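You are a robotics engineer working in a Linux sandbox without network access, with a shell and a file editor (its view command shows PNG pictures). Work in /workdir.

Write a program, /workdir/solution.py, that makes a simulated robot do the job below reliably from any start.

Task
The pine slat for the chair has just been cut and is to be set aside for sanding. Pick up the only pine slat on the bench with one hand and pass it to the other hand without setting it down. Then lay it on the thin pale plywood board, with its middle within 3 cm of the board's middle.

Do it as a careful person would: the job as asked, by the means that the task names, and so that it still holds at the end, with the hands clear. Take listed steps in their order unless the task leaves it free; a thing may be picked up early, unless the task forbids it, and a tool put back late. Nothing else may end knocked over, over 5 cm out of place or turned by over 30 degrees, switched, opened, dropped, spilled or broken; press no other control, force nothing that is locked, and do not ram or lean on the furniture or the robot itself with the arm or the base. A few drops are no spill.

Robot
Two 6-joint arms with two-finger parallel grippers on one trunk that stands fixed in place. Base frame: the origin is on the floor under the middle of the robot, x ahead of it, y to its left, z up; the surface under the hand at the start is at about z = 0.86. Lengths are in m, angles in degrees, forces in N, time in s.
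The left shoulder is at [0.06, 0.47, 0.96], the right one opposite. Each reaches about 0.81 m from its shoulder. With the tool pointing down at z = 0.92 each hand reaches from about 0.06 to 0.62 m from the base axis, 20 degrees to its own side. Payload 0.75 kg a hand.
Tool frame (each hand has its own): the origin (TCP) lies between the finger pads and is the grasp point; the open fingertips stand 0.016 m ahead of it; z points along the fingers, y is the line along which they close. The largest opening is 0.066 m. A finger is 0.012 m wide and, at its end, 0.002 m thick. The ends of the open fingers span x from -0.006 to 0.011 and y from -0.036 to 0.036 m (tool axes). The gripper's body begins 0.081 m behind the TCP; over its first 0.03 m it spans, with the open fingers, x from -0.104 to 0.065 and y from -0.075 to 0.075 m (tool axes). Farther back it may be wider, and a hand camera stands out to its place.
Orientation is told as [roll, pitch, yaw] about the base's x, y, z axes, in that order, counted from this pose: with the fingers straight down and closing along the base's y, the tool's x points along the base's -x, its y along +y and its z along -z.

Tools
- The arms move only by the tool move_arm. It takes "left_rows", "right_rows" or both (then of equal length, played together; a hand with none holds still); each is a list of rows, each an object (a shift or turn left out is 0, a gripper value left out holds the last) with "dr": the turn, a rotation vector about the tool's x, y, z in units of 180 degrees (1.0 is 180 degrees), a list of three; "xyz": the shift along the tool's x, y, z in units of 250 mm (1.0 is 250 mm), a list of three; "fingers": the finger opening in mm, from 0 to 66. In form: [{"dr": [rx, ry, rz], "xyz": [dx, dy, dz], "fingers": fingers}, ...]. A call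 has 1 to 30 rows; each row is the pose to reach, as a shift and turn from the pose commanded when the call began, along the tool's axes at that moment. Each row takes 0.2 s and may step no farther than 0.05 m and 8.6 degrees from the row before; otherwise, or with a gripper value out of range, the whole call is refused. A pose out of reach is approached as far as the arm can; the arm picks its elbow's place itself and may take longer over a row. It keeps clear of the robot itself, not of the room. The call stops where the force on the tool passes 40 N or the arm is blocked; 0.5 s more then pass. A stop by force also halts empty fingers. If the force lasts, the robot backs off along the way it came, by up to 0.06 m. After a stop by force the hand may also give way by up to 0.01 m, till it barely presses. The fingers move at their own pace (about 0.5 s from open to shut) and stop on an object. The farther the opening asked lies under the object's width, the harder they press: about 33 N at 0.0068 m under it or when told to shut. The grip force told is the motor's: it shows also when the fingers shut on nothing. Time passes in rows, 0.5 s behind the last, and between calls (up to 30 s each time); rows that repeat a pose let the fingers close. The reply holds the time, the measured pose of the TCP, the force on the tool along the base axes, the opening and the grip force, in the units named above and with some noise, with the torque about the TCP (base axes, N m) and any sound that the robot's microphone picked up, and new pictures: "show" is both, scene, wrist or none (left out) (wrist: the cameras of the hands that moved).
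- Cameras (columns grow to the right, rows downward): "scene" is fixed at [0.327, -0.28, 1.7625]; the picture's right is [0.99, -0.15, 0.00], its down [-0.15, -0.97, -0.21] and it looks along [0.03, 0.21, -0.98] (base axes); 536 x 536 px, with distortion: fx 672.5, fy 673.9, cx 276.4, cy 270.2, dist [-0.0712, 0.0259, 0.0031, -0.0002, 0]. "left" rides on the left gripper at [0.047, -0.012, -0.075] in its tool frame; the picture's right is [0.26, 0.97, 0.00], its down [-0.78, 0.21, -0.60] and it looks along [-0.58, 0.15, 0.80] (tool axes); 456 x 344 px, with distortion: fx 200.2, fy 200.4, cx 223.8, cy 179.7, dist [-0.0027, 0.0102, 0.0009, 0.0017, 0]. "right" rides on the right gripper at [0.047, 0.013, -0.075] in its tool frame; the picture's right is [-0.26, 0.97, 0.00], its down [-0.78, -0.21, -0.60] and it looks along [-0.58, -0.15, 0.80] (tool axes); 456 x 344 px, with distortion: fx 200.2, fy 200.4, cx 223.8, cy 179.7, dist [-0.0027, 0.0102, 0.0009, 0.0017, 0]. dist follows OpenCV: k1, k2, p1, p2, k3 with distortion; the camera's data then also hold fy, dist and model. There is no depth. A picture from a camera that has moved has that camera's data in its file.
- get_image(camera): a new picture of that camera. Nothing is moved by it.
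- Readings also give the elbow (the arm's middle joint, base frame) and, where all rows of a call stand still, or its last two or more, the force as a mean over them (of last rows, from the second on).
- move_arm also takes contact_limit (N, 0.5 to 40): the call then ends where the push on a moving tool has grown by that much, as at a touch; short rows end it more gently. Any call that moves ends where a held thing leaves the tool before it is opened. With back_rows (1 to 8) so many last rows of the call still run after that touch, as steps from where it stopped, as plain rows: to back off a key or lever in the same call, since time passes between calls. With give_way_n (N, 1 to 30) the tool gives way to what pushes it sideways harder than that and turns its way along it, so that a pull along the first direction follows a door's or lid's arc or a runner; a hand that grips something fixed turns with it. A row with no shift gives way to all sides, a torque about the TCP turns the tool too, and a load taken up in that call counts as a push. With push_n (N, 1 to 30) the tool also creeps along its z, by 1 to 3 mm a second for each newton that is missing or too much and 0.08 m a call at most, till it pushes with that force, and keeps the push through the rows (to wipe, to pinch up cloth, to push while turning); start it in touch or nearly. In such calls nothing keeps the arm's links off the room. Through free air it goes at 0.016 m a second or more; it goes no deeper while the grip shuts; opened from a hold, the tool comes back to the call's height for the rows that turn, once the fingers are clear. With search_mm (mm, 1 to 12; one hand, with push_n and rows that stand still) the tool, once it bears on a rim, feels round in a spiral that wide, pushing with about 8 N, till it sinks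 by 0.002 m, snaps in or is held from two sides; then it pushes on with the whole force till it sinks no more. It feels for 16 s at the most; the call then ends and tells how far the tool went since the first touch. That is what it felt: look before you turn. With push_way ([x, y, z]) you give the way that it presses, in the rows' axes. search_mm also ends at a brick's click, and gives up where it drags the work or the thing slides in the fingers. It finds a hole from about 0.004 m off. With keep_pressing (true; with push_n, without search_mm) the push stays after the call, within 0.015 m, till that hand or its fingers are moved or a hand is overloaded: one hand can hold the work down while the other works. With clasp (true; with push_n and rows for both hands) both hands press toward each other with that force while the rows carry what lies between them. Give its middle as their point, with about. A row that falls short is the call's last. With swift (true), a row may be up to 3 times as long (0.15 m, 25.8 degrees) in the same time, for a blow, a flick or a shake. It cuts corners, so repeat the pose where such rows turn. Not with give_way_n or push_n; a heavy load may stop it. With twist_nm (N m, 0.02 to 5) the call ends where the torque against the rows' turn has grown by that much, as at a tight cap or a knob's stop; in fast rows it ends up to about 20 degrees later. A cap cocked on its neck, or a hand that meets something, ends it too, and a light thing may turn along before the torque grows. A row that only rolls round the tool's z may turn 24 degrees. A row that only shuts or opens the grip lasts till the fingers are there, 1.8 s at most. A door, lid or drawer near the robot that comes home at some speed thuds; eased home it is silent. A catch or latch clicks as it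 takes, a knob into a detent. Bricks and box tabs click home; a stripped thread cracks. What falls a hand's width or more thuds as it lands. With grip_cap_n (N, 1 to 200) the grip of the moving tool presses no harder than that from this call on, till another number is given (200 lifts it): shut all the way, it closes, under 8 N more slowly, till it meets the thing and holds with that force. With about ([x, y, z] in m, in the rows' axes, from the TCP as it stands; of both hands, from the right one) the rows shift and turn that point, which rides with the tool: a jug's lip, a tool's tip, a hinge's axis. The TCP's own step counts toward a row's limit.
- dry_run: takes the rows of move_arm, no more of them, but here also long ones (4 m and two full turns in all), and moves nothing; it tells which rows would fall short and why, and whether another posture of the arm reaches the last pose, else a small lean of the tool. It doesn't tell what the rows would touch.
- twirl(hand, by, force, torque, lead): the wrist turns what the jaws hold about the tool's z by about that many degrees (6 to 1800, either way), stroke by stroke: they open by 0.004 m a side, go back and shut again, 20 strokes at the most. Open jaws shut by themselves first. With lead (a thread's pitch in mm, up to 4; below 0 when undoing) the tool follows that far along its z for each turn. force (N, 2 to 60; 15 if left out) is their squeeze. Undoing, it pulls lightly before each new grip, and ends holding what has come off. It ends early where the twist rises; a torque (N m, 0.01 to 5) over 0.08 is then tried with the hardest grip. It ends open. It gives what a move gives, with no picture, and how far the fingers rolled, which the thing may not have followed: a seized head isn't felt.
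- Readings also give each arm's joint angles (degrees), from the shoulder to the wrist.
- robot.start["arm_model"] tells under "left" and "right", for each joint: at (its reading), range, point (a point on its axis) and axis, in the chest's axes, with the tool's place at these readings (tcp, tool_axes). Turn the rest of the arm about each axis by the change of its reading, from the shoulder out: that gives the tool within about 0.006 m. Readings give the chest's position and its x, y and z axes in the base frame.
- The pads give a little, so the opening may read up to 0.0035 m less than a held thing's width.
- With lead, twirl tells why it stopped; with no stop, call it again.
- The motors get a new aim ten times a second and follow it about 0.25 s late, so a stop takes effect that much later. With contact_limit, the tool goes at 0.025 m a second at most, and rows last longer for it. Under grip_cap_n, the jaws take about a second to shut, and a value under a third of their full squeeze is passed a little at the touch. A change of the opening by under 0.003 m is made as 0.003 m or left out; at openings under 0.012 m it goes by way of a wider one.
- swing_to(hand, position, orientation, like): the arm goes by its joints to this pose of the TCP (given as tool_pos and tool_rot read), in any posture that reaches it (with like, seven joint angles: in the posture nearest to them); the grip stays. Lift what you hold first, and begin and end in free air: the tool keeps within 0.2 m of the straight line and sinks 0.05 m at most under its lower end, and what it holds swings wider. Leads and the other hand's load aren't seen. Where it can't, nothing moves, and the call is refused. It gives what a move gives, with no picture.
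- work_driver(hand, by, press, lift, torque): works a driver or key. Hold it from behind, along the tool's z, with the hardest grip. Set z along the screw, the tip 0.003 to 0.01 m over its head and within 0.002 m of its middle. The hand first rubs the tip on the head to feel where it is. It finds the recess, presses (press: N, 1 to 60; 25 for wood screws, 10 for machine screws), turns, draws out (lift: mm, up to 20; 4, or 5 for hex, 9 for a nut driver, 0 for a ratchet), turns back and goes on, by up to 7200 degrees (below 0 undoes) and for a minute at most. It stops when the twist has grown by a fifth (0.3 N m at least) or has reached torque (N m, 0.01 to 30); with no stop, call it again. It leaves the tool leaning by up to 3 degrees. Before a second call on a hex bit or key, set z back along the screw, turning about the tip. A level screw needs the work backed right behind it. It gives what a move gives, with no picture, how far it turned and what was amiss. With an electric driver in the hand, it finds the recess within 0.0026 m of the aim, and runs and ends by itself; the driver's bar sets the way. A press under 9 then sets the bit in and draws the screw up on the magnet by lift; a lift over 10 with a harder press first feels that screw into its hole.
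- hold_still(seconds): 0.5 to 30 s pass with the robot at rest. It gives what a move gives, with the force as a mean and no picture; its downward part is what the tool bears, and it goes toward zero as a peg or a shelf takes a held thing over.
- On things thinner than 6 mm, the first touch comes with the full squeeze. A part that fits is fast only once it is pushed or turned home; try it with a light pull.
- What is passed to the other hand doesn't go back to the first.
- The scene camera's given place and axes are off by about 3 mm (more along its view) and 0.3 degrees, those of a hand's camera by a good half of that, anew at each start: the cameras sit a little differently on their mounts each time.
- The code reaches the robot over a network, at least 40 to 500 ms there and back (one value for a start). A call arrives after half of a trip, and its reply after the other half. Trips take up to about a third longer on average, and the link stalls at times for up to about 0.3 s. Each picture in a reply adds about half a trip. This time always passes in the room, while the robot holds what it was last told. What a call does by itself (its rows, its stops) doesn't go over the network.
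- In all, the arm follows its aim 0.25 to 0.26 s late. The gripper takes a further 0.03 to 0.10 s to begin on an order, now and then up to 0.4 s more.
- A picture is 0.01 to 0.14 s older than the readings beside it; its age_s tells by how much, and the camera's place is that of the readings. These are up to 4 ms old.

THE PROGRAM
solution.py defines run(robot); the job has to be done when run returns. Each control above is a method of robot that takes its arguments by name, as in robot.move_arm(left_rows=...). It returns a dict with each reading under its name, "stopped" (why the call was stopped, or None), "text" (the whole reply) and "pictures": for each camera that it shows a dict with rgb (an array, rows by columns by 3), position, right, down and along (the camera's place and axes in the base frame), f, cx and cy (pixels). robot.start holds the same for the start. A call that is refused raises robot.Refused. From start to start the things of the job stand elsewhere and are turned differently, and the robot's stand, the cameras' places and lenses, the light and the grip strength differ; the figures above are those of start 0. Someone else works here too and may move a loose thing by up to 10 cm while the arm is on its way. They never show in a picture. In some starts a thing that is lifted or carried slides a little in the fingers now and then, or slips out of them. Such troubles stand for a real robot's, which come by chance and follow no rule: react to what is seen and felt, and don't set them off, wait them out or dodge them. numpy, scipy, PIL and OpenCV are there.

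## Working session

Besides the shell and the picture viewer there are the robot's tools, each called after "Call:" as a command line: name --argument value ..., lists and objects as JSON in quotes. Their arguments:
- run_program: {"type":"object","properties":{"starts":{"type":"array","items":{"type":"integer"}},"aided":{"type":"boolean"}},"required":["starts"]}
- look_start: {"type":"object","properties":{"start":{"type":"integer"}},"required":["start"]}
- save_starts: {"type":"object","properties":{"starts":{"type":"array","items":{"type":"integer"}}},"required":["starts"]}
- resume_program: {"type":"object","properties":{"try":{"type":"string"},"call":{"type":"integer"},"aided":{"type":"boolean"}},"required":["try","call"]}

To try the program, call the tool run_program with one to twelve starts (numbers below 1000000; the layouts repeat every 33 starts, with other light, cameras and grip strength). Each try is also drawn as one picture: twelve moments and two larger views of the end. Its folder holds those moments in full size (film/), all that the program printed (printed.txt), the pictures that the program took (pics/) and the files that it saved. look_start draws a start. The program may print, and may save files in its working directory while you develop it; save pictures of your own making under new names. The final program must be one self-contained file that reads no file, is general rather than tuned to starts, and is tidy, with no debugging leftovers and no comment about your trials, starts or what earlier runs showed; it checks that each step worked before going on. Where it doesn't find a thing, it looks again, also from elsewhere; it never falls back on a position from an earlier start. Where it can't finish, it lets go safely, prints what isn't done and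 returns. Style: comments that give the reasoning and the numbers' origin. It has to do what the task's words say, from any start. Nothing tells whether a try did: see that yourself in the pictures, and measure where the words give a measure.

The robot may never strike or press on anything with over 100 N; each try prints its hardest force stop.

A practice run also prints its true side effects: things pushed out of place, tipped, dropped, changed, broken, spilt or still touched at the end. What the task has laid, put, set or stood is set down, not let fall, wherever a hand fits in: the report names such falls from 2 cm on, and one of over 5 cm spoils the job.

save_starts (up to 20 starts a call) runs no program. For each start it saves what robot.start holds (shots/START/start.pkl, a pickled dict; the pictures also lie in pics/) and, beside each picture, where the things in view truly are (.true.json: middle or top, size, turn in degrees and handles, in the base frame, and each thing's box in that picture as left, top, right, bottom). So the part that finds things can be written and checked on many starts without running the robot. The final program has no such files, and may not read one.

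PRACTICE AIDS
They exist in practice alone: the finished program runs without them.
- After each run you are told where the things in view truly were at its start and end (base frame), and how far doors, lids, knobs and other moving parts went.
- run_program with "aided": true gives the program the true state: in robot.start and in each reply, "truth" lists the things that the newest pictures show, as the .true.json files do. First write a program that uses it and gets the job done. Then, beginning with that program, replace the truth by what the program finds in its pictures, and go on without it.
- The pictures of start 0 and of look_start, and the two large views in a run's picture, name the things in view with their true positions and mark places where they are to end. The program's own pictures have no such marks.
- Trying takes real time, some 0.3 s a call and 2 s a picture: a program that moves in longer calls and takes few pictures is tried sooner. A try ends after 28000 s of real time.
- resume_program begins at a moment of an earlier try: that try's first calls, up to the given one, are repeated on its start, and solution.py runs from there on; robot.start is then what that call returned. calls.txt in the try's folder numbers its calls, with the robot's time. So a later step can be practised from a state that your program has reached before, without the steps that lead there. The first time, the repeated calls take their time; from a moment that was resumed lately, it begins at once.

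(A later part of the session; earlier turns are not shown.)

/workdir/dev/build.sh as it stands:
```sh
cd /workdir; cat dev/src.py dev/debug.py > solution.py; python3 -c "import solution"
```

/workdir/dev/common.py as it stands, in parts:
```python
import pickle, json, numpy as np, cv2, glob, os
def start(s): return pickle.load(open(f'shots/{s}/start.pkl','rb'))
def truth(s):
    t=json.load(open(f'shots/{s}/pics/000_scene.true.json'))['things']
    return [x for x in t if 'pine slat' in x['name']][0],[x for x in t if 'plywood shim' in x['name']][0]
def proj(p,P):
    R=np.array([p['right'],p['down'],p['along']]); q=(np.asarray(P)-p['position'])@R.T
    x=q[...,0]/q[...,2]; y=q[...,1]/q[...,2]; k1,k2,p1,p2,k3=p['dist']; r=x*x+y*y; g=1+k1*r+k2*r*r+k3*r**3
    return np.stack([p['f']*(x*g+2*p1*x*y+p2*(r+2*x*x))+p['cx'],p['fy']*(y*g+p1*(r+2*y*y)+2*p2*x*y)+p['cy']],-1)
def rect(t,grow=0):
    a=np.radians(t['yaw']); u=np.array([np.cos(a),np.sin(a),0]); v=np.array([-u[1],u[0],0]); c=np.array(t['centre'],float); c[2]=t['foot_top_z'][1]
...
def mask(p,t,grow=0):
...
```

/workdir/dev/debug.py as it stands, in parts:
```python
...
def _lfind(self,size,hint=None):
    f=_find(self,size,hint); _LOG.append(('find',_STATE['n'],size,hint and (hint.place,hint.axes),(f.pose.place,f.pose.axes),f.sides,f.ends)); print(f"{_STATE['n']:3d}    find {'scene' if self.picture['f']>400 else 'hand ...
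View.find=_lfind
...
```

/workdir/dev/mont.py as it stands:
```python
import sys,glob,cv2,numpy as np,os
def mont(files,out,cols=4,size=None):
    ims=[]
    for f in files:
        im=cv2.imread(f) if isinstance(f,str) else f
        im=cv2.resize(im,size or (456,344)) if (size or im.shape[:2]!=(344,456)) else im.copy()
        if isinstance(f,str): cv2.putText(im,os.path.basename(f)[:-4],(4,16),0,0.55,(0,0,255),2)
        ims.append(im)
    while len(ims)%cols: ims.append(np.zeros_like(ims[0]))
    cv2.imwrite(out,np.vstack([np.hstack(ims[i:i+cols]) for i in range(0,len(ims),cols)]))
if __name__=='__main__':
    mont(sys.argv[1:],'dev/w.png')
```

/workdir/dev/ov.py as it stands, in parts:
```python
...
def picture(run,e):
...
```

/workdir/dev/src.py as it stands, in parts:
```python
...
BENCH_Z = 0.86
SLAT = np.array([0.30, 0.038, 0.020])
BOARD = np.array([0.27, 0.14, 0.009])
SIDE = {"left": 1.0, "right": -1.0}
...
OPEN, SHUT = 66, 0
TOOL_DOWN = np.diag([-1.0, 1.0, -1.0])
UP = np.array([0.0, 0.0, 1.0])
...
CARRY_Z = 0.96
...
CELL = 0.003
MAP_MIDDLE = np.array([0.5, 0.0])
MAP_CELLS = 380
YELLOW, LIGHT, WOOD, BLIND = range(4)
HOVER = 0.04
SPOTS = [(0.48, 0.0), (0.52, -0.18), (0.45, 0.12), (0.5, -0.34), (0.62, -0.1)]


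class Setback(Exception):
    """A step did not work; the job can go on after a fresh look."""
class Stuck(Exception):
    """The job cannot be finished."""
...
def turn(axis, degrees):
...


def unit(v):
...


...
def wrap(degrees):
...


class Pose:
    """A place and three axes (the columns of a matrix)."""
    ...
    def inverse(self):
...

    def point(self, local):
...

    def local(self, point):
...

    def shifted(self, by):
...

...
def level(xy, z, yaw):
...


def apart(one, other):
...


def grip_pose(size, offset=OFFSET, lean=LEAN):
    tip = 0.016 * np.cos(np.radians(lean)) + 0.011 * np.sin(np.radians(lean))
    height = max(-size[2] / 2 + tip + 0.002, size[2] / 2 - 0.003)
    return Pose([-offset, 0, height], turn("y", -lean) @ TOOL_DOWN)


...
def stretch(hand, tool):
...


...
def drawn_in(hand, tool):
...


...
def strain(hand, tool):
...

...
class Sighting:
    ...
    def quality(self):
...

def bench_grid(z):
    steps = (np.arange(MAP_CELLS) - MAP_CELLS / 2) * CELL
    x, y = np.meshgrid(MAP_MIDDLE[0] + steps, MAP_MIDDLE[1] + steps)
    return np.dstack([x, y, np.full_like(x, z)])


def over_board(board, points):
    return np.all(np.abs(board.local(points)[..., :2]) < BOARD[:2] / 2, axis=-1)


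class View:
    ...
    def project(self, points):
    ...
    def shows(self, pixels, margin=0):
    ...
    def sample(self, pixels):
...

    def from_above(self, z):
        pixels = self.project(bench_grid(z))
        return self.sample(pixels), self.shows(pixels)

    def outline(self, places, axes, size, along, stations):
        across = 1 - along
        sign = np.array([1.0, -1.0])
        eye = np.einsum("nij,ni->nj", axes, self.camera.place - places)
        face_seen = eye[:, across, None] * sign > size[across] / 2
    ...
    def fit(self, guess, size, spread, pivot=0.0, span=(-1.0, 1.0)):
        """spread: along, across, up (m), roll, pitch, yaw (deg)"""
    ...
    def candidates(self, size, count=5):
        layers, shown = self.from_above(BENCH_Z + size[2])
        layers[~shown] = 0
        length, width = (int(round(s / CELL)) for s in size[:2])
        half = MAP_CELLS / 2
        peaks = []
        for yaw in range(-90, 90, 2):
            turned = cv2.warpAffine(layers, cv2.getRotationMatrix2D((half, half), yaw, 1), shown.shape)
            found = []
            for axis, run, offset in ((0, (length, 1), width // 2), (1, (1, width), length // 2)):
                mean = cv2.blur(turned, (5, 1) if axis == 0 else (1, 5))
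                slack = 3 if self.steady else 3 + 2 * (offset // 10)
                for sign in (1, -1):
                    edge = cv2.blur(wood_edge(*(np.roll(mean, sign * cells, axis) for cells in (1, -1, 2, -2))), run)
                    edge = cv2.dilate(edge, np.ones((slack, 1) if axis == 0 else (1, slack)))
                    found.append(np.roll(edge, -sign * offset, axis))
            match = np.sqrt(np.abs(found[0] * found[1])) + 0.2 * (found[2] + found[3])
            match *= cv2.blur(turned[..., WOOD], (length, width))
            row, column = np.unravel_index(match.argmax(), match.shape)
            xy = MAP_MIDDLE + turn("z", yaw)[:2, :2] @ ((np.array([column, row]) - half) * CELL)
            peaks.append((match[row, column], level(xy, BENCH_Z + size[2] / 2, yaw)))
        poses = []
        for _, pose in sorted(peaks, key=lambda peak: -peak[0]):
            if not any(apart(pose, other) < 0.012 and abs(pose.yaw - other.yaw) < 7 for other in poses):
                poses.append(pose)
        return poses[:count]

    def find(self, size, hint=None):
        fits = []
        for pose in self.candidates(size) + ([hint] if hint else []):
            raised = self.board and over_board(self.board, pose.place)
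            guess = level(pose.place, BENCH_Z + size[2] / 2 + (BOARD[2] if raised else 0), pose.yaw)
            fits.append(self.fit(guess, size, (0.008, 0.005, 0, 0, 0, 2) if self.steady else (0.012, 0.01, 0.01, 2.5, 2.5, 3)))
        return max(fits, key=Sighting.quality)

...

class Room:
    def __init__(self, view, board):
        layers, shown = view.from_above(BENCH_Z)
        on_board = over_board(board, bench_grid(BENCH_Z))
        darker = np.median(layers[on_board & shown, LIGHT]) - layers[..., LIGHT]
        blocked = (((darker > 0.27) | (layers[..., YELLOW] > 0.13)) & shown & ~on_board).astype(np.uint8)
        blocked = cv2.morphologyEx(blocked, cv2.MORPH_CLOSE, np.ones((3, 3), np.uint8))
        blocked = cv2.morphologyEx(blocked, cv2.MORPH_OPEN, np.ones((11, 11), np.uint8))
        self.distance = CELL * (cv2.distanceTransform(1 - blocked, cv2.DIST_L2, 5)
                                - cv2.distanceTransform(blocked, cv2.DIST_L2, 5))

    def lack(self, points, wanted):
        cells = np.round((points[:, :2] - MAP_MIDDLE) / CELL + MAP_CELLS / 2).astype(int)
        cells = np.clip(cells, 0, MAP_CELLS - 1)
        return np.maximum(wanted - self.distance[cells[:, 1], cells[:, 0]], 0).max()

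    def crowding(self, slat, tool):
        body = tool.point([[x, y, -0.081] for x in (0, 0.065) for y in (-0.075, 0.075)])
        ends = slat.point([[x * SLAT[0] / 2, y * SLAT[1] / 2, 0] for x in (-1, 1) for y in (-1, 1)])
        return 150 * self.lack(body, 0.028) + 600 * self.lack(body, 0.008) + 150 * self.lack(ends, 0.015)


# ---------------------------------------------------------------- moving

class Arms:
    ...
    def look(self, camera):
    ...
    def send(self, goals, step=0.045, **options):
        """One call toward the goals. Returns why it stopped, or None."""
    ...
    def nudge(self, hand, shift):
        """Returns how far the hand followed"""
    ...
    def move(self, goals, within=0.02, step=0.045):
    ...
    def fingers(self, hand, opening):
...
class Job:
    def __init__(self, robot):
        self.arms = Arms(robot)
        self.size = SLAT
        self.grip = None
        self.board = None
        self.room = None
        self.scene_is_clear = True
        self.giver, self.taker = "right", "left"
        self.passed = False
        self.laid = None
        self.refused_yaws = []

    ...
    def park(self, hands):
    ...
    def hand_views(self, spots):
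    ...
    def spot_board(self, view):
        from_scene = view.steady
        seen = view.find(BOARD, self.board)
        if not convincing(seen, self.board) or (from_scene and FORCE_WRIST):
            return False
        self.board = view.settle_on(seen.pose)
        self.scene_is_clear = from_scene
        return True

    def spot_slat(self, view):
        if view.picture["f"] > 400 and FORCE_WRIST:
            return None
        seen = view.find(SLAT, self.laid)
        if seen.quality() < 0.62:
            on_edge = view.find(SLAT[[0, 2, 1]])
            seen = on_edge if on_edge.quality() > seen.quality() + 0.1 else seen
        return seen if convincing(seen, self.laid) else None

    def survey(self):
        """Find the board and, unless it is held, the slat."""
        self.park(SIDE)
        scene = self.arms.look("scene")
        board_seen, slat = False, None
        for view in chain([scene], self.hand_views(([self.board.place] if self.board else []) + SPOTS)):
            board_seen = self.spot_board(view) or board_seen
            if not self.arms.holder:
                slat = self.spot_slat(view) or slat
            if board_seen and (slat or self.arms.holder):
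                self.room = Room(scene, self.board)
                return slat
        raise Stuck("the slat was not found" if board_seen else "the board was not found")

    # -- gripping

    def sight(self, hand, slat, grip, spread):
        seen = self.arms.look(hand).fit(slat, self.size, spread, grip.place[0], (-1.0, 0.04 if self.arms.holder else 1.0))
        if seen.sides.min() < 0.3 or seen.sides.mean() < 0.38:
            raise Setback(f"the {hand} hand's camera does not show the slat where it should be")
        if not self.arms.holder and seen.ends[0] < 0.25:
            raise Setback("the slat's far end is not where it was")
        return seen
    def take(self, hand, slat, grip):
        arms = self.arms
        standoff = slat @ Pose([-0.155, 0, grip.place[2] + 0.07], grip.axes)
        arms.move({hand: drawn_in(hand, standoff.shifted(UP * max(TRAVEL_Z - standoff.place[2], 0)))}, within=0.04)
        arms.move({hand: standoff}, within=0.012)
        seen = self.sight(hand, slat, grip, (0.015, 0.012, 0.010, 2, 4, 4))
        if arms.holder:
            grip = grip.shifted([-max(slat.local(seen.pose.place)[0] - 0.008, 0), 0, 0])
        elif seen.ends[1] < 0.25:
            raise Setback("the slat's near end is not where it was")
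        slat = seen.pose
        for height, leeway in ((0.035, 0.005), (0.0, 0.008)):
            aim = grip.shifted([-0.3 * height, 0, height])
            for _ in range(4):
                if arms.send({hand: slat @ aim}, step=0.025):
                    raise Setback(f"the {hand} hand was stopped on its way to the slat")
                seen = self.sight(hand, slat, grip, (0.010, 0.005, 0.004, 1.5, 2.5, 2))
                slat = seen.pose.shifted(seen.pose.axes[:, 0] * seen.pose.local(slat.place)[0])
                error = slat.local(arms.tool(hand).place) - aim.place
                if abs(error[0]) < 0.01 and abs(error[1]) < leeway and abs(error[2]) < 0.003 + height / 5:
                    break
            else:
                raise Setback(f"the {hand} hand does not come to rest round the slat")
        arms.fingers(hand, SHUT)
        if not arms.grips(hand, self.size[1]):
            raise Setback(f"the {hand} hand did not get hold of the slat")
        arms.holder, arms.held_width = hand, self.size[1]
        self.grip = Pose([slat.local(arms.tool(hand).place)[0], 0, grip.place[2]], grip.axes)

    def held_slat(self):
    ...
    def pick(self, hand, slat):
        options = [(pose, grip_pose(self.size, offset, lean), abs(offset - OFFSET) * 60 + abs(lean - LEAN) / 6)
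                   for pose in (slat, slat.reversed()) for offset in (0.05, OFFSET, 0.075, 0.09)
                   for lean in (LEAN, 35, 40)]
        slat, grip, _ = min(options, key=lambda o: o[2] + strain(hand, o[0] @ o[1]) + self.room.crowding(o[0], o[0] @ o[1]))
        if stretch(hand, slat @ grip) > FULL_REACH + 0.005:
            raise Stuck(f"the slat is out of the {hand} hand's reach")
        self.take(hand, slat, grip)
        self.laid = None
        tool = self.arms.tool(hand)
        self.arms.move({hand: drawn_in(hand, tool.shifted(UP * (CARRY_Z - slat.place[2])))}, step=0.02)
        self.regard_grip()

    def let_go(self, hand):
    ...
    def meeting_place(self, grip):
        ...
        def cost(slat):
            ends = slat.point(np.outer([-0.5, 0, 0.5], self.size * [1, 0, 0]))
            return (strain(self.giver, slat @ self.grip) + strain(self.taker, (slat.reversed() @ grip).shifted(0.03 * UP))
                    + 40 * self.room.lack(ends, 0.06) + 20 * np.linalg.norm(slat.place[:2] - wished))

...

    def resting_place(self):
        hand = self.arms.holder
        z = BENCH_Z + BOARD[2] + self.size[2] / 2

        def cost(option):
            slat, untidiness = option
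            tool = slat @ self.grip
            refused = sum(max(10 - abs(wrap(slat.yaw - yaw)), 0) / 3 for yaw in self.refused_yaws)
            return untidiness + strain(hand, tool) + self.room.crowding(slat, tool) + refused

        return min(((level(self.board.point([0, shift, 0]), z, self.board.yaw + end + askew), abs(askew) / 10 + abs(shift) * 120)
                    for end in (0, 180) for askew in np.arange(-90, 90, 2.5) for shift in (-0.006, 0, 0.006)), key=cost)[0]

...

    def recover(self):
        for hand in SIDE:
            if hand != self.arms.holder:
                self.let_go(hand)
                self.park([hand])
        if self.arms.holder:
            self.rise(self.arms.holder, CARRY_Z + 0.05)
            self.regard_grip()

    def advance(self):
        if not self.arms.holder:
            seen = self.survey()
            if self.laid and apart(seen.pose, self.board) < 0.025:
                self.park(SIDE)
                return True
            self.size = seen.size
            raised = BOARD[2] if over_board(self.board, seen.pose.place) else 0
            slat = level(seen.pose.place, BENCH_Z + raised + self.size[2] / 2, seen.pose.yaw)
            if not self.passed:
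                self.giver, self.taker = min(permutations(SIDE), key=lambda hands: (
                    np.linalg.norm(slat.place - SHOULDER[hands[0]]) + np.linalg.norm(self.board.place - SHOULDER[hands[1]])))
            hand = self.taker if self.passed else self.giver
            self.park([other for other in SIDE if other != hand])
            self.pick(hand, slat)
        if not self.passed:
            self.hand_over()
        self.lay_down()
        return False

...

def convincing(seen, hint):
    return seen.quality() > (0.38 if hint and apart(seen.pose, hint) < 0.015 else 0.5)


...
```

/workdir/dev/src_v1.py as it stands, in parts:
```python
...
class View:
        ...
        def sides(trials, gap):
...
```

View /workdir/dev/w1.png

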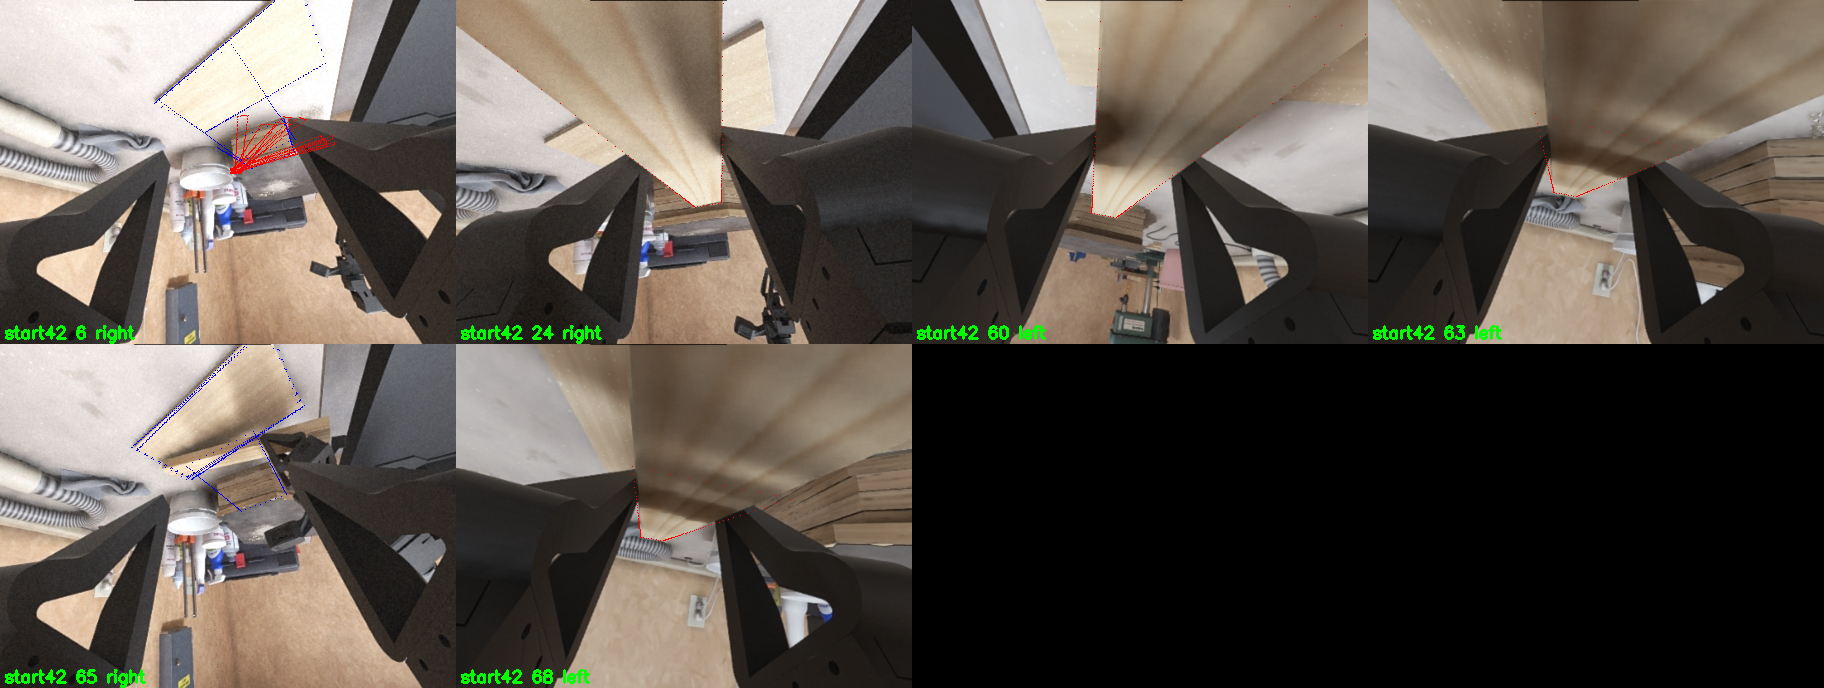

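```bash
cd /workdir; cat > dev/droop.py <<'E'
import sys,pickle,glob; sys.path.insert(0,'dev')
from src import *
for run in sorted(glob.glob('runs/*')):
    if not int(sys.argv[1])<=int(run[5:8])<=(int(sys.argv[2]) if len(sys.argv)>2 else 999): continue
    try: log=pickle.load(open(run+'/log.pkl','rb'))
    except: continue
    o=[]; last=None
    for e in log:
        if e[0]=='fit' and 'regard' in e[3]:
            r=cur[5]; t=Pose(*e[10]).inverse()@Pose(r[e[2]+'_tool_pos'],turn('xyz',r[e[2]+'_tool_rot'])@TOOL_DOWN)
            o.append(f"[{np.degrees(np.arctan2(t.axes[0,2],-t.axes[2,2])):.0f}]")
        if e[0]!='call': continue
        cur=e; r=e[5]; s=[x for x in r.get('truth') or [] if 'pine slat' in x['name']]
        hs=[h for h in SIDE if r[h+'_gripper_width']<0.05]
        if not s or len(hs)!=1 or hs[0]+'_rows' not in e[4] and hs[0]==last or 'show' in e[4]: continue
        h=last=hs[0]; s=s[0]
        o.append(f"{h[0]}{e[3][:3]}{len(e[4].get(h+'_rows',[]))}:{s['tilt']-r[h+'_tool_rot'][1]:.0f}")
    print(run[5:],' '.join(o[:26]))
E
python3 dev/droop.py 5
cat > dev/room.py <<'E'
import sys; sys.path.insert(0,'dev')
from common import *
from src import *
from mont import mont
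import ov
ims=[]
for a in sys.argv[1:]:
    run=sorted(glob.glob(f'runs/{a}*'))[-1]; log=pickle.load(open(run+'/log.pkl','rb'))
    e=[e for e in log if e[0]=='fit' and e[2]=='scene'][0]; v=View(ov.picture(run,e),True)
    b=[x for x in log[0][5]['truth'] if 'plywood shim' in x['name']][0]; board=level(b['centre'],0.8645,b['yaw']+90)
    r=Room(v,board); px=v.project(bench_grid(.86)).astype(np.float32)
    im=cv2.remap(v.picture['rgb'][...,::-1].copy(),px,None,1); im[np.abs(r.distance)<0.004]=(0,0,255); im[r.distance<0,2]=200; ims.append(im[80:300,70:300][::-1])
mont(ims,'dev/w.png',6,(300,290))
E
python3 dev/room.py 010_start42 010_start91 010_start13 010_start84 006_start30 006_start17
```

```text
005_start16 rfin4:29 rpic8:31 rpic3:29 [31] rcar30:37 rcar1:35 [30] lfin0:36 [30] lcar27:34 lcar3:34 lcar1:34 [33] lcar2:42 lcar1:42 lcar1:42 llay9:35 [37]
006_start13 rfin4:29 rpic7:31 rpic4:28 [30] rcar25:38 rcar4:33 [29] lfin0:32 [29] llay22:33 lcar4:33 lcar1:34 lcar1:33 ltou14:33 ltou13:33 ltou13:33 lrec5:34 [31] llay5:35 lcar4:34 lcar1:35 lcar1:35 lcar1:35 ltou14:35 ltou12:35 ltou12:35
006_start17 rfin4:26 rpic7:27 rpic4:26 [28] rcar25:36 rcar4:34 [31] lfin0:43 [44] llay18:46 lcar4:46 lcar1:47 ltou14:48 ltou11:47 ltou12:47 lrec5:48 [44] llay6:47 lcar4:47 lcar4:48 lcar4:48 lcar4:47 ltou14:47 lcar4:47 lcar1:47 ltou14:46
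006_start2 rfin4:29 rpic7:28 rpic4:29 [30] rcar24:33 [29] lfin0:36 [31] llay20:34 lcar4:34 lcar4:33 ltou13:33 ltou12:33 ltou12:32 lrec5:33 [30] llay5:32 lcar4:34 lcar4:33 lcar1:33 ltou14:33 ltou15:33 ltou15:33 lrec5:31 [30] llay8:32
006_start21 rfin4:35 rpic7:32 rpic4:35 [30] rcar24:34 rcar4:32 [29] lfin0:25 [28] llay24:36 lcar4:38 lcar5:31 lcar4:31 ltou14:31 ltou11:30 ltou11:31 lrec6:30 [25] llay5:31 llay4:31 lcar4:30 lcar1:30 ltou14:30 ltou14:30 ltou13:30 lrec5:30
006_start25 
006_start30 rfin4:36 rpic7:36 rpic4:36 [34] rcar24:35 [34] lfin0:30 [33] llay23:35 lcar4:35 lcar1:35 ltou14:34
010_start13 rfin4:29 rpic7:31 rpic4:28 [30] rcar25:37 rcar4:33 [29] lfin0:32 [32] llay22:38 lcar4:38 [36] lcar4:40 ltou6:39 ltou4:39 ltou4:37 ltou4:38
010_start21 rfin4:32 rpic7:30 rpic4:32 [29] rcar24:35 rcar4:34 [35] lfin0:38 [31] llay24:40 lcar4:40 [34] lcar4:40 ltou6:36 ltou4:35 ltou4:35 ltou4:35
010_start42 rfin4:30 rpic7:33 rpic4:33 [33] rcar25:40 rcar4:39 [39] rris4:38 [38] rcar4:43 [41] lfin0:34 [37] llay20:44 lcar4:48 [46] lris5:47 [46] llay23:53 llay4:50 lcar4:64 lcar4:64 lcar4:64 lris4:64 lris4:64 [47]
010_start84 rfin4:28 rpic7:30 rpic4:28 [30] rcar25:38 rcar4:34 [29] lfin0:33 [29] llay24:33 lcar4:33 [37] lcar4:41 ltou6:40 ltou4:40 ltou4:40 ltou4:40
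010_start91 
```

View /workdir/dev/w.png

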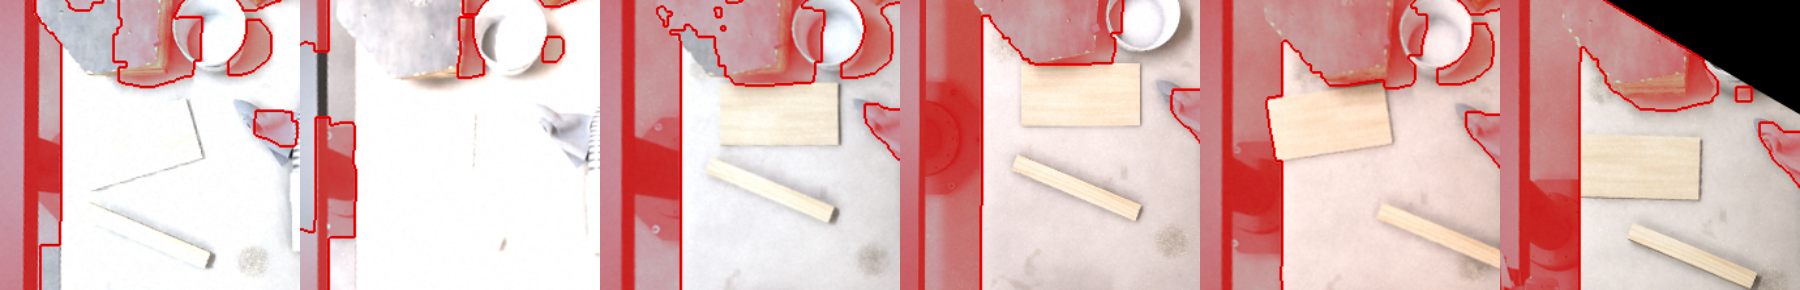

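```bash
cd /workdir; python3 - <<'E'
s=open('dev/src.py').read()
a=s.index('class Room:'); b=s.index('# ---------------------------------------------------------------- moving')
s=s[:a]+s[b:]
def rep(x,y):
    global s
    assert s.count(x)==1,(s.count(x),x)
    s=s.replace(x,y)
rep('''        self.room = None
''','')
rep("+ tip + 0.002,","+ tip + 0.001,")
rep('''    def from_above(self, z):
        pixels = self.project(bench_grid(z))
        return self.sample(pixels), self.shows(pixels)
''','''    def from_above(self, z):
        steps = (np.arange(MAP_CELLS) - MAP_CELLS / 2) * CELL
        x, y = np.meshgrid(MAP_MIDDLE[0] + steps, MAP_MIDDLE[1] + steps)
        points = np.dstack([x, y, np.full_like(x, z)])
        pixels = self.project(points)
        steep = unit(self.camera.place - points)[..., 2] > np.cos(np.radians(57))
        return self.sample(pixels) * (self.shows(pixels) & steep)[..., None].astype(np.float32)
''')
rep('''        layers, shown = self.from_above(BENCH_Z + size[2])
        layers[~shown] = 0
''','''        layers = self.from_above(BENCH_Z + size[2])
''')
rep("yaw, 1), shown.shape)","yaw, 1), layers.shape[:2])")
a=s.index('def bench_grid'); b=s.index('def over_board'); s=s[:a]+s[b:]
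rep('''def over_board(board, points):
    return np.all(np.abs(board.local(points)[..., :2]) < BOARD[:2] / 2, axis=-1)
''','''def resting(pose, size, board):
    """The level pose of a thing that lies there, on the board or on the bench."""
    on_board = board and np.all(np.abs(board.local(pose.place)[:2]) < BOARD[:2] / 2)
    return level(pose.place, BENCH_Z + (BOARD[2] if on_board else 0) + size[2] / 2, pose.yaw)
''')
a=s.index('        fits = []\n'); b=s.index('        return max(fits, key=Sighting.quality)')
s=s[:a]+'''        spread = (0.008, 0.005, 0, 0, 0, 2) if self.steady else (0.012, 0.01, 0.01, 2.5, 2.5, 3)
        fits = [self.fit(resting(pose, size, self.board), size, spread)
                for pose in self.candidates(size) + ([hint] if hint else [])]
'''+s[b:]
a=s.index('    def spot_slat'); b=s.index('    # -- gripping')
s=s[:a]+'''    def spot_slat(self, view):
        seen = view.find(SLAT, self.laid)
        if seen.quality() < CLEAR and not self.laid:
            on_edge = view.find(SLAT[[0, 2, 1]])
            seen = on_edge if on_edge.quality() > seen.quality() + 0.1 else seen
        return seen

    def survey(self):
        """Find the board and, unless it is held, the slat."""
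        self.park(SIDE)
        board_seen, sightings = False, []
        for view in chain([self.arms.look("scene")], self.hand_views(([self.board.place] if self.board else []) + SPOTS)):
            board_seen = self.spot_board(view) or board_seen
            if board_seen and self.arms.holder:
                return None
            if board_seen:
                seen = self.spot_slat(view)
                if convincing(seen, self.laid, CLEAR):
                    return seen
                sightings.append(seen)
        best = max(sightings, key=Sighting.quality, default=None)
        if best and convincing(best, None, 0.45):
            return best
        raise Stuck("the slat was not found" if board_seen else "the board was not found")

'''+s[b:]
rep("convincing(seen, self.board)","convincing(seen, self.board, 0.52)")
rep('''def convincing(seen, hint):
    return seen.quality() > (0.38 if hint and apart(seen.pose, hint) < 0.015 else 0.5)''','''def convincing(seen, hint, bar):
    return seen.quality() > (0.38 if hint and apart(seen.pose, hint) < 0.02 else bar)''')
rep("HOVER = 0.04\n","HOVER = 0.04\nCLEAR = 0.58\n")
a=s.index('        for height, leeway in'); b=s.index('        arms.fingers(hand, SHUT)')
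s=s[:a]+'''        for height, low, high in ((0.035, [-0.01, -0.005, -0.012], [0.01, 0.005, 0.012]),
                                  (0.0, [-0.01, -0.007, -0.008], [0.01, 0.007, 0.003])):
            aim = grip.shifted([-0.3 * height, 0, height])
            goal = slat @ aim
            for _ in range(5):
                if arms.send({hand: goal}, step=0.025):
                    raise Setback(f"the {hand} hand was stopped on its way to the slat")
                seen = self.sight(hand, slat, grip, (0.010, 0.005, 0.004, 1.5, 2.5, 2))
                slat = seen.pose.shifted(seen.pose.axes[:, 0] * seen.pose.local(slat.place)[0])
                error = slat.local(arms.tool(hand).place) - aim.place
                astray = (error < low) | (error > high)
                if not astray.any():
                    break
                goal = arms.tool(hand).shifted(-slat.axes @ (error * astray))
            else:
                raise Setback(f"the {hand} hand does not come to rest round the slat")
'''+s[b:]
rep(" + self.room.crowding(o[0], o[0] @ o[1]))",")")
rep('''            ends = slat.point(np.outer([-0.5, 0, 0.5], self.size * [1, 0, 0]))
''','')
rep('''+ 40 * self.room.lack(ends, 0.06) + 20''','+ 20')
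a=s.index('    def resting_place'); b=s.index('    def recover')
s=s[:a]+'''    def overhang(self, slat, tool):
        axis = np.argmax(np.abs(self.board.axes[1, :2]))
        outward = self.board.axes[:, axis] * np.sign(SIDE[self.arms.holder] * self.board.axes[1, axis])
        body = tool.point([[x, y, -0.081] for x in (0, 0.065) for y in (-0.075, 0.075)])
        corners = slat.point([[x * self.size[0], y * self.size[1], 0] for x in (-0.5, 0.5) for y in (-0.5, 0.5)])
        return np.max((np.vstack([body, corners]) - self.board.place) @ outward) - BOARD[axis] / 2

    def resting_place(self, grip):
        def cost(option):
            slat, untidiness = option
            tool = slat @ grip
            refused = sum(max(10 - abs(wrap(slat.yaw - yaw)), 0) / 2 for yaw in self.refused_yaws)
            return (untidiness + refused + strain(self.arms.holder, tool.shifted(HOVER * UP))
                    + 150 * max(self.overhang(slat, tool) + 0.025, 0))

        places = ((level(self.board.point([0, shift, 0]), 0, self.board.yaw + askew), abs(wrap(2 * askew)) / 20 + abs(shift) * 160)
                  for askew in np.arange(0, 360, 2.5) for shift in (-0.006, 0, 0.006))
        return min(((resting(place, self.size, self.board), untidiness) for place, untidiness in places), key=cost)[0]

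    def watch(self, slat, spread):
        """Where the held slat truly is"""
        before = self.board
        views = chain([self.arms.look("scene")] if self.scene_is_clear else [], self.hand_views([before.place]))
        view = next((view for view in views if self.spot_board(view)), None)
        if view is None:
            self.survey()
        if view is None or apart(self.board, before) > 0.025:
            self.refused_yaws.clear()
            raise Setback("the board is not where it was")
        seen = view.fit(slat, self.size, spread, self.grip.place[0])
        return seen.pose if seen.sides.min() > 0.25 and apart(seen.pose, slat) < 0.04 else slat

    def touch_down(self, z):
        arms, hand = self.arms, self.arms.holder
        arms.nudge(hand, UP * min(z - arms.tool(hand).place[2], 0))
        lag = 0.0
        for _ in range(8):
            sunk = -arms.nudge(hand, -0.008 * UP)[2]
            lag = lag + 0.008 - sunk if sunk < 0.004 else max(0.008 - sunk, 0)
            if lag > 0.011:
                break
        arms.nudge(hand, lag * UP)
        return arms.tool(hand).place[2] < z + 0.015

    def lay_down(self):
        arms, hand = self.arms, self.arms.holder
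        flat = grip_pose(self.size, -self.grip.place[0])
        goal = self.resting_place(flat)
        on_board = goal.place - self.board.place
        self.refused_yaws.append(goal.yaw)
        slope = ((goal @ flat) @ self.grip.inverse()).axes[2, 0]
        hover = HOVER + max(-slope * (self.size[0] / 2 - flat.place[0]), slope * (self.size[0] / 2 + flat.place[0]))
        tool = goal @ flat
        arms.move({hand: drawn_in(hand, tool.shifted(UP * max(CARRY_Z - goal.place[2], hover + 0.02)))}, step=0.03)
        arms.move({hand: tool.shifted(hover * UP)}, within=0.012, step=0.03)
        felt = self.held_slat()
        seen = self.watch(felt.shifted(-0.005 * UP), (0.012, 0.010, 0.005, 0, 3, 3))
        for _ in range(3):
            bias = (seen.place - felt.place) * [1, 1, 0]
            tool = level(self.board.place + on_board - bias, goal.place[2], goal.yaw) @ flat
            arms.move({hand: tool.shifted(hover * UP)}, within=0.006, step=0.03)
            if not self.touch_down(tool.place[2]):
                raise Setback("the hand met something above the board")
            self.grip, hover = flat, HOVER
            felt = self.held_slat()
            seen = self.watch(level(felt.place + bias, goal.place[2], felt.yaw), (0.010, 0.008, 0, 0, 0, 3))
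            if apart(seen, self.board) < 0.016:
                break
        self.refused_yaws.clear()
        self.laid = seen
        self.let_go(hand)

'''+s[b:]
rep('''            raised = BOARD[2] if over_board(self.board, seen.pose.place) else 0
            slat = level(seen.pose.place, BENCH_Z + raised + self.size[2] / 2, seen.pose.yaw)
''','''            slat = resting(seen.pose, self.size, self.board)
''')
open('dev/src.py','w').write(s)
d=open('dev/debug.py').read()
d=d.replace("'scene' if self.picture['f']>400 else 'hand'","'scene' if self.picture is _STATE['r']['pictures'].get('scene') else 'hand'")
open('dev/debug.py','w').write(d)
E
sh dev/build.sh
cat > dev/plan.py <<'E'
import sys; sys.path.insert(0,'dev')
from common import *
from src import *
class R: start={}
for s in range(33):
    sl,b=truth(s); t=json.load(open(f'shots/{s}/pics/000_scene.true.json'))['things']
    pad=[x for x in t if 'clamp pad' in x['name']]
    if not pad:
        for k in (33,66):
            pad=pad or [x for x in json.load(open(f'shots/{s+k}/pics/000_scene.true.json'))['things'] if 'clamp pad' in x['name']]
    pad=np.array(pad[0]['centre']) if pad else np.array([np.nan]*3)
    j=Job(R); j.arms.holder='left'; j.board=level(b['centre'],.8645,wrap(2*(b['yaw']+90))/2); g=grip_pose(SLAT); p=j.resting_place(g); tool=p@g
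    pts=np.vstack([tool.point([[x, y, -0.081] for x in (0, 0.065) for y in (-0.075, 0.075)]),p.point([[x*.3,y*.038,0] for x in (-.5,.5) for y in (-.5,.5)])])
    print(f"{s:2d} b{np.round(b['centre'][:2],2)} phi{j.board.yaw:4.0f} yaw{p.yaw:4.0f} sh{apart(p,j.board)*1000:.0f} st{stretch('left',tool.shifted(HOVER*UP)):.3f} cl{(pad[1]-0.0525-pts[:4,1].max())*1000:4.0f},{(pad[1]-0.0525-pts[4:,1].max())*1000:4.0f}",end='\n' if s%2 else ' | ')
E
python3 dev/plan.py
```

```text
 0 b[ 0.41 -0.03] phi -16 yaw  -3 sh0 st0.546 cl  32,  88 |  1 b[0.46 0.05] phi  14 yaw  26 sh0 st0.571 cl 111,  49
 2 b[0.52 0.03] phi   6 yaw  11 sh0 st0.572 cl  48,  55 |  3 b[0.49 0.04] phi  -1 yaw  12 sh0 st0.554 cl  43,  48
 4 b[ 0.52 -0.02] phi -15 yaw  -8 sh0 st0.577 cl  14,  71 |  5 b[0.51 0.02] phi -29 yaw -17 sh0 st0.519 cl  49, 106
 6 b[0.46 0.11] phi  -2 yaw  10 sh0 st0.481 cl  21,  30 |  7 b[0.46 0.04] phi  -8 yaw   4 sh0 st0.528 cl  32,  68
 8 b[ 0.36 -0.01] phi  11 yaw  18 sh0 st0.574 cl  60,  33 |  9 b[ 0.46 -0.  ] phi  17 yaw  12 sh0 st0.579 cl  88,  91
10 b[0.37 0.07] phi   2 yaw  14 sh0 st0.486 cl  68,  59 | 11 b[ 0.37 -0.  ] phi  11 yaw  21 sh0 st0.571 cl 102,  64
12 b[0.55 0.11] phi   0 yaw  12 sh0 st0.536 cl  21,  21 | 13 b[0.55 0.06] phi   0 yaw  12 sh0 st0.574 cl  22,  22
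14 b[0.46 0.02] phi  -9 yaw   4 sh0 st0.538 cl  48,  88 | 15 b[ 0.5 -0. ] phi  11 yaw   3 sh0 st0.577 cl  21,  61
16 b[0.45 0.06] phi   0 yaw  12 sh0 st0.522 cl  22,  22 | 17 b[ 0.47 -0.06] phi  -1 yaw  -1 sh0 st0.596 cl  65, 121
18 b[0.55 0.11] phi   0 yaw  12 sh0 st0.536 cl  21,  21 | 19 b[0.46 0.05] phi   2 yaw  14 sh0 st0.540 cl  86,  77
20 b[0.5  0.06] phi   0 yaw  12 sh0 st0.546 cl  22,  22 | 21 b[0.42 0.01] phi  29 yaw  21 sh0 st0.579 cl  95,  55
22 b[ 0.45 -0.03] phi -16 yaw  -3 sh0 st0.558 cl  78, 134 | 23 b[ 0.48 -0.01] phi  -3 yaw   4 sh0 st0.577 cl  30,  66
24 b[0.41 0.06] phi -24 yaw -12 sh0 st0.444 cl  15,  72 | 25 b[0.41 0.02] phi  -3 yaw  10 sh0 st0.538 cl  62,  76
26 b[0.54 0.  ] phi -34 yaw -22 sh0 st0.539 cl   3,  58 | 27 b[0.49 0.02] phi  -8 yaw   4 sh0 st0.555 cl 101, 137
28 b[ 0.48 -0.02] phi -17 yaw  -4 sh0 st0.561 cl  20,  77 | 29 b[0.5  0.01] phi  -2 yaw   8 sh0 st0.572 cl  60,  81
30 b[0.44 0.06] phi   9 yaw  22 sh0 st0.543 cl  45,   5 | 31 b[0.44 0.04] phi  -9 yaw   4 sh0 st0.515 cl  28,  68
32 b[0.43 0.03] phi  10 yaw  22 sh0 st0.565 cl 123,  79 | 
```

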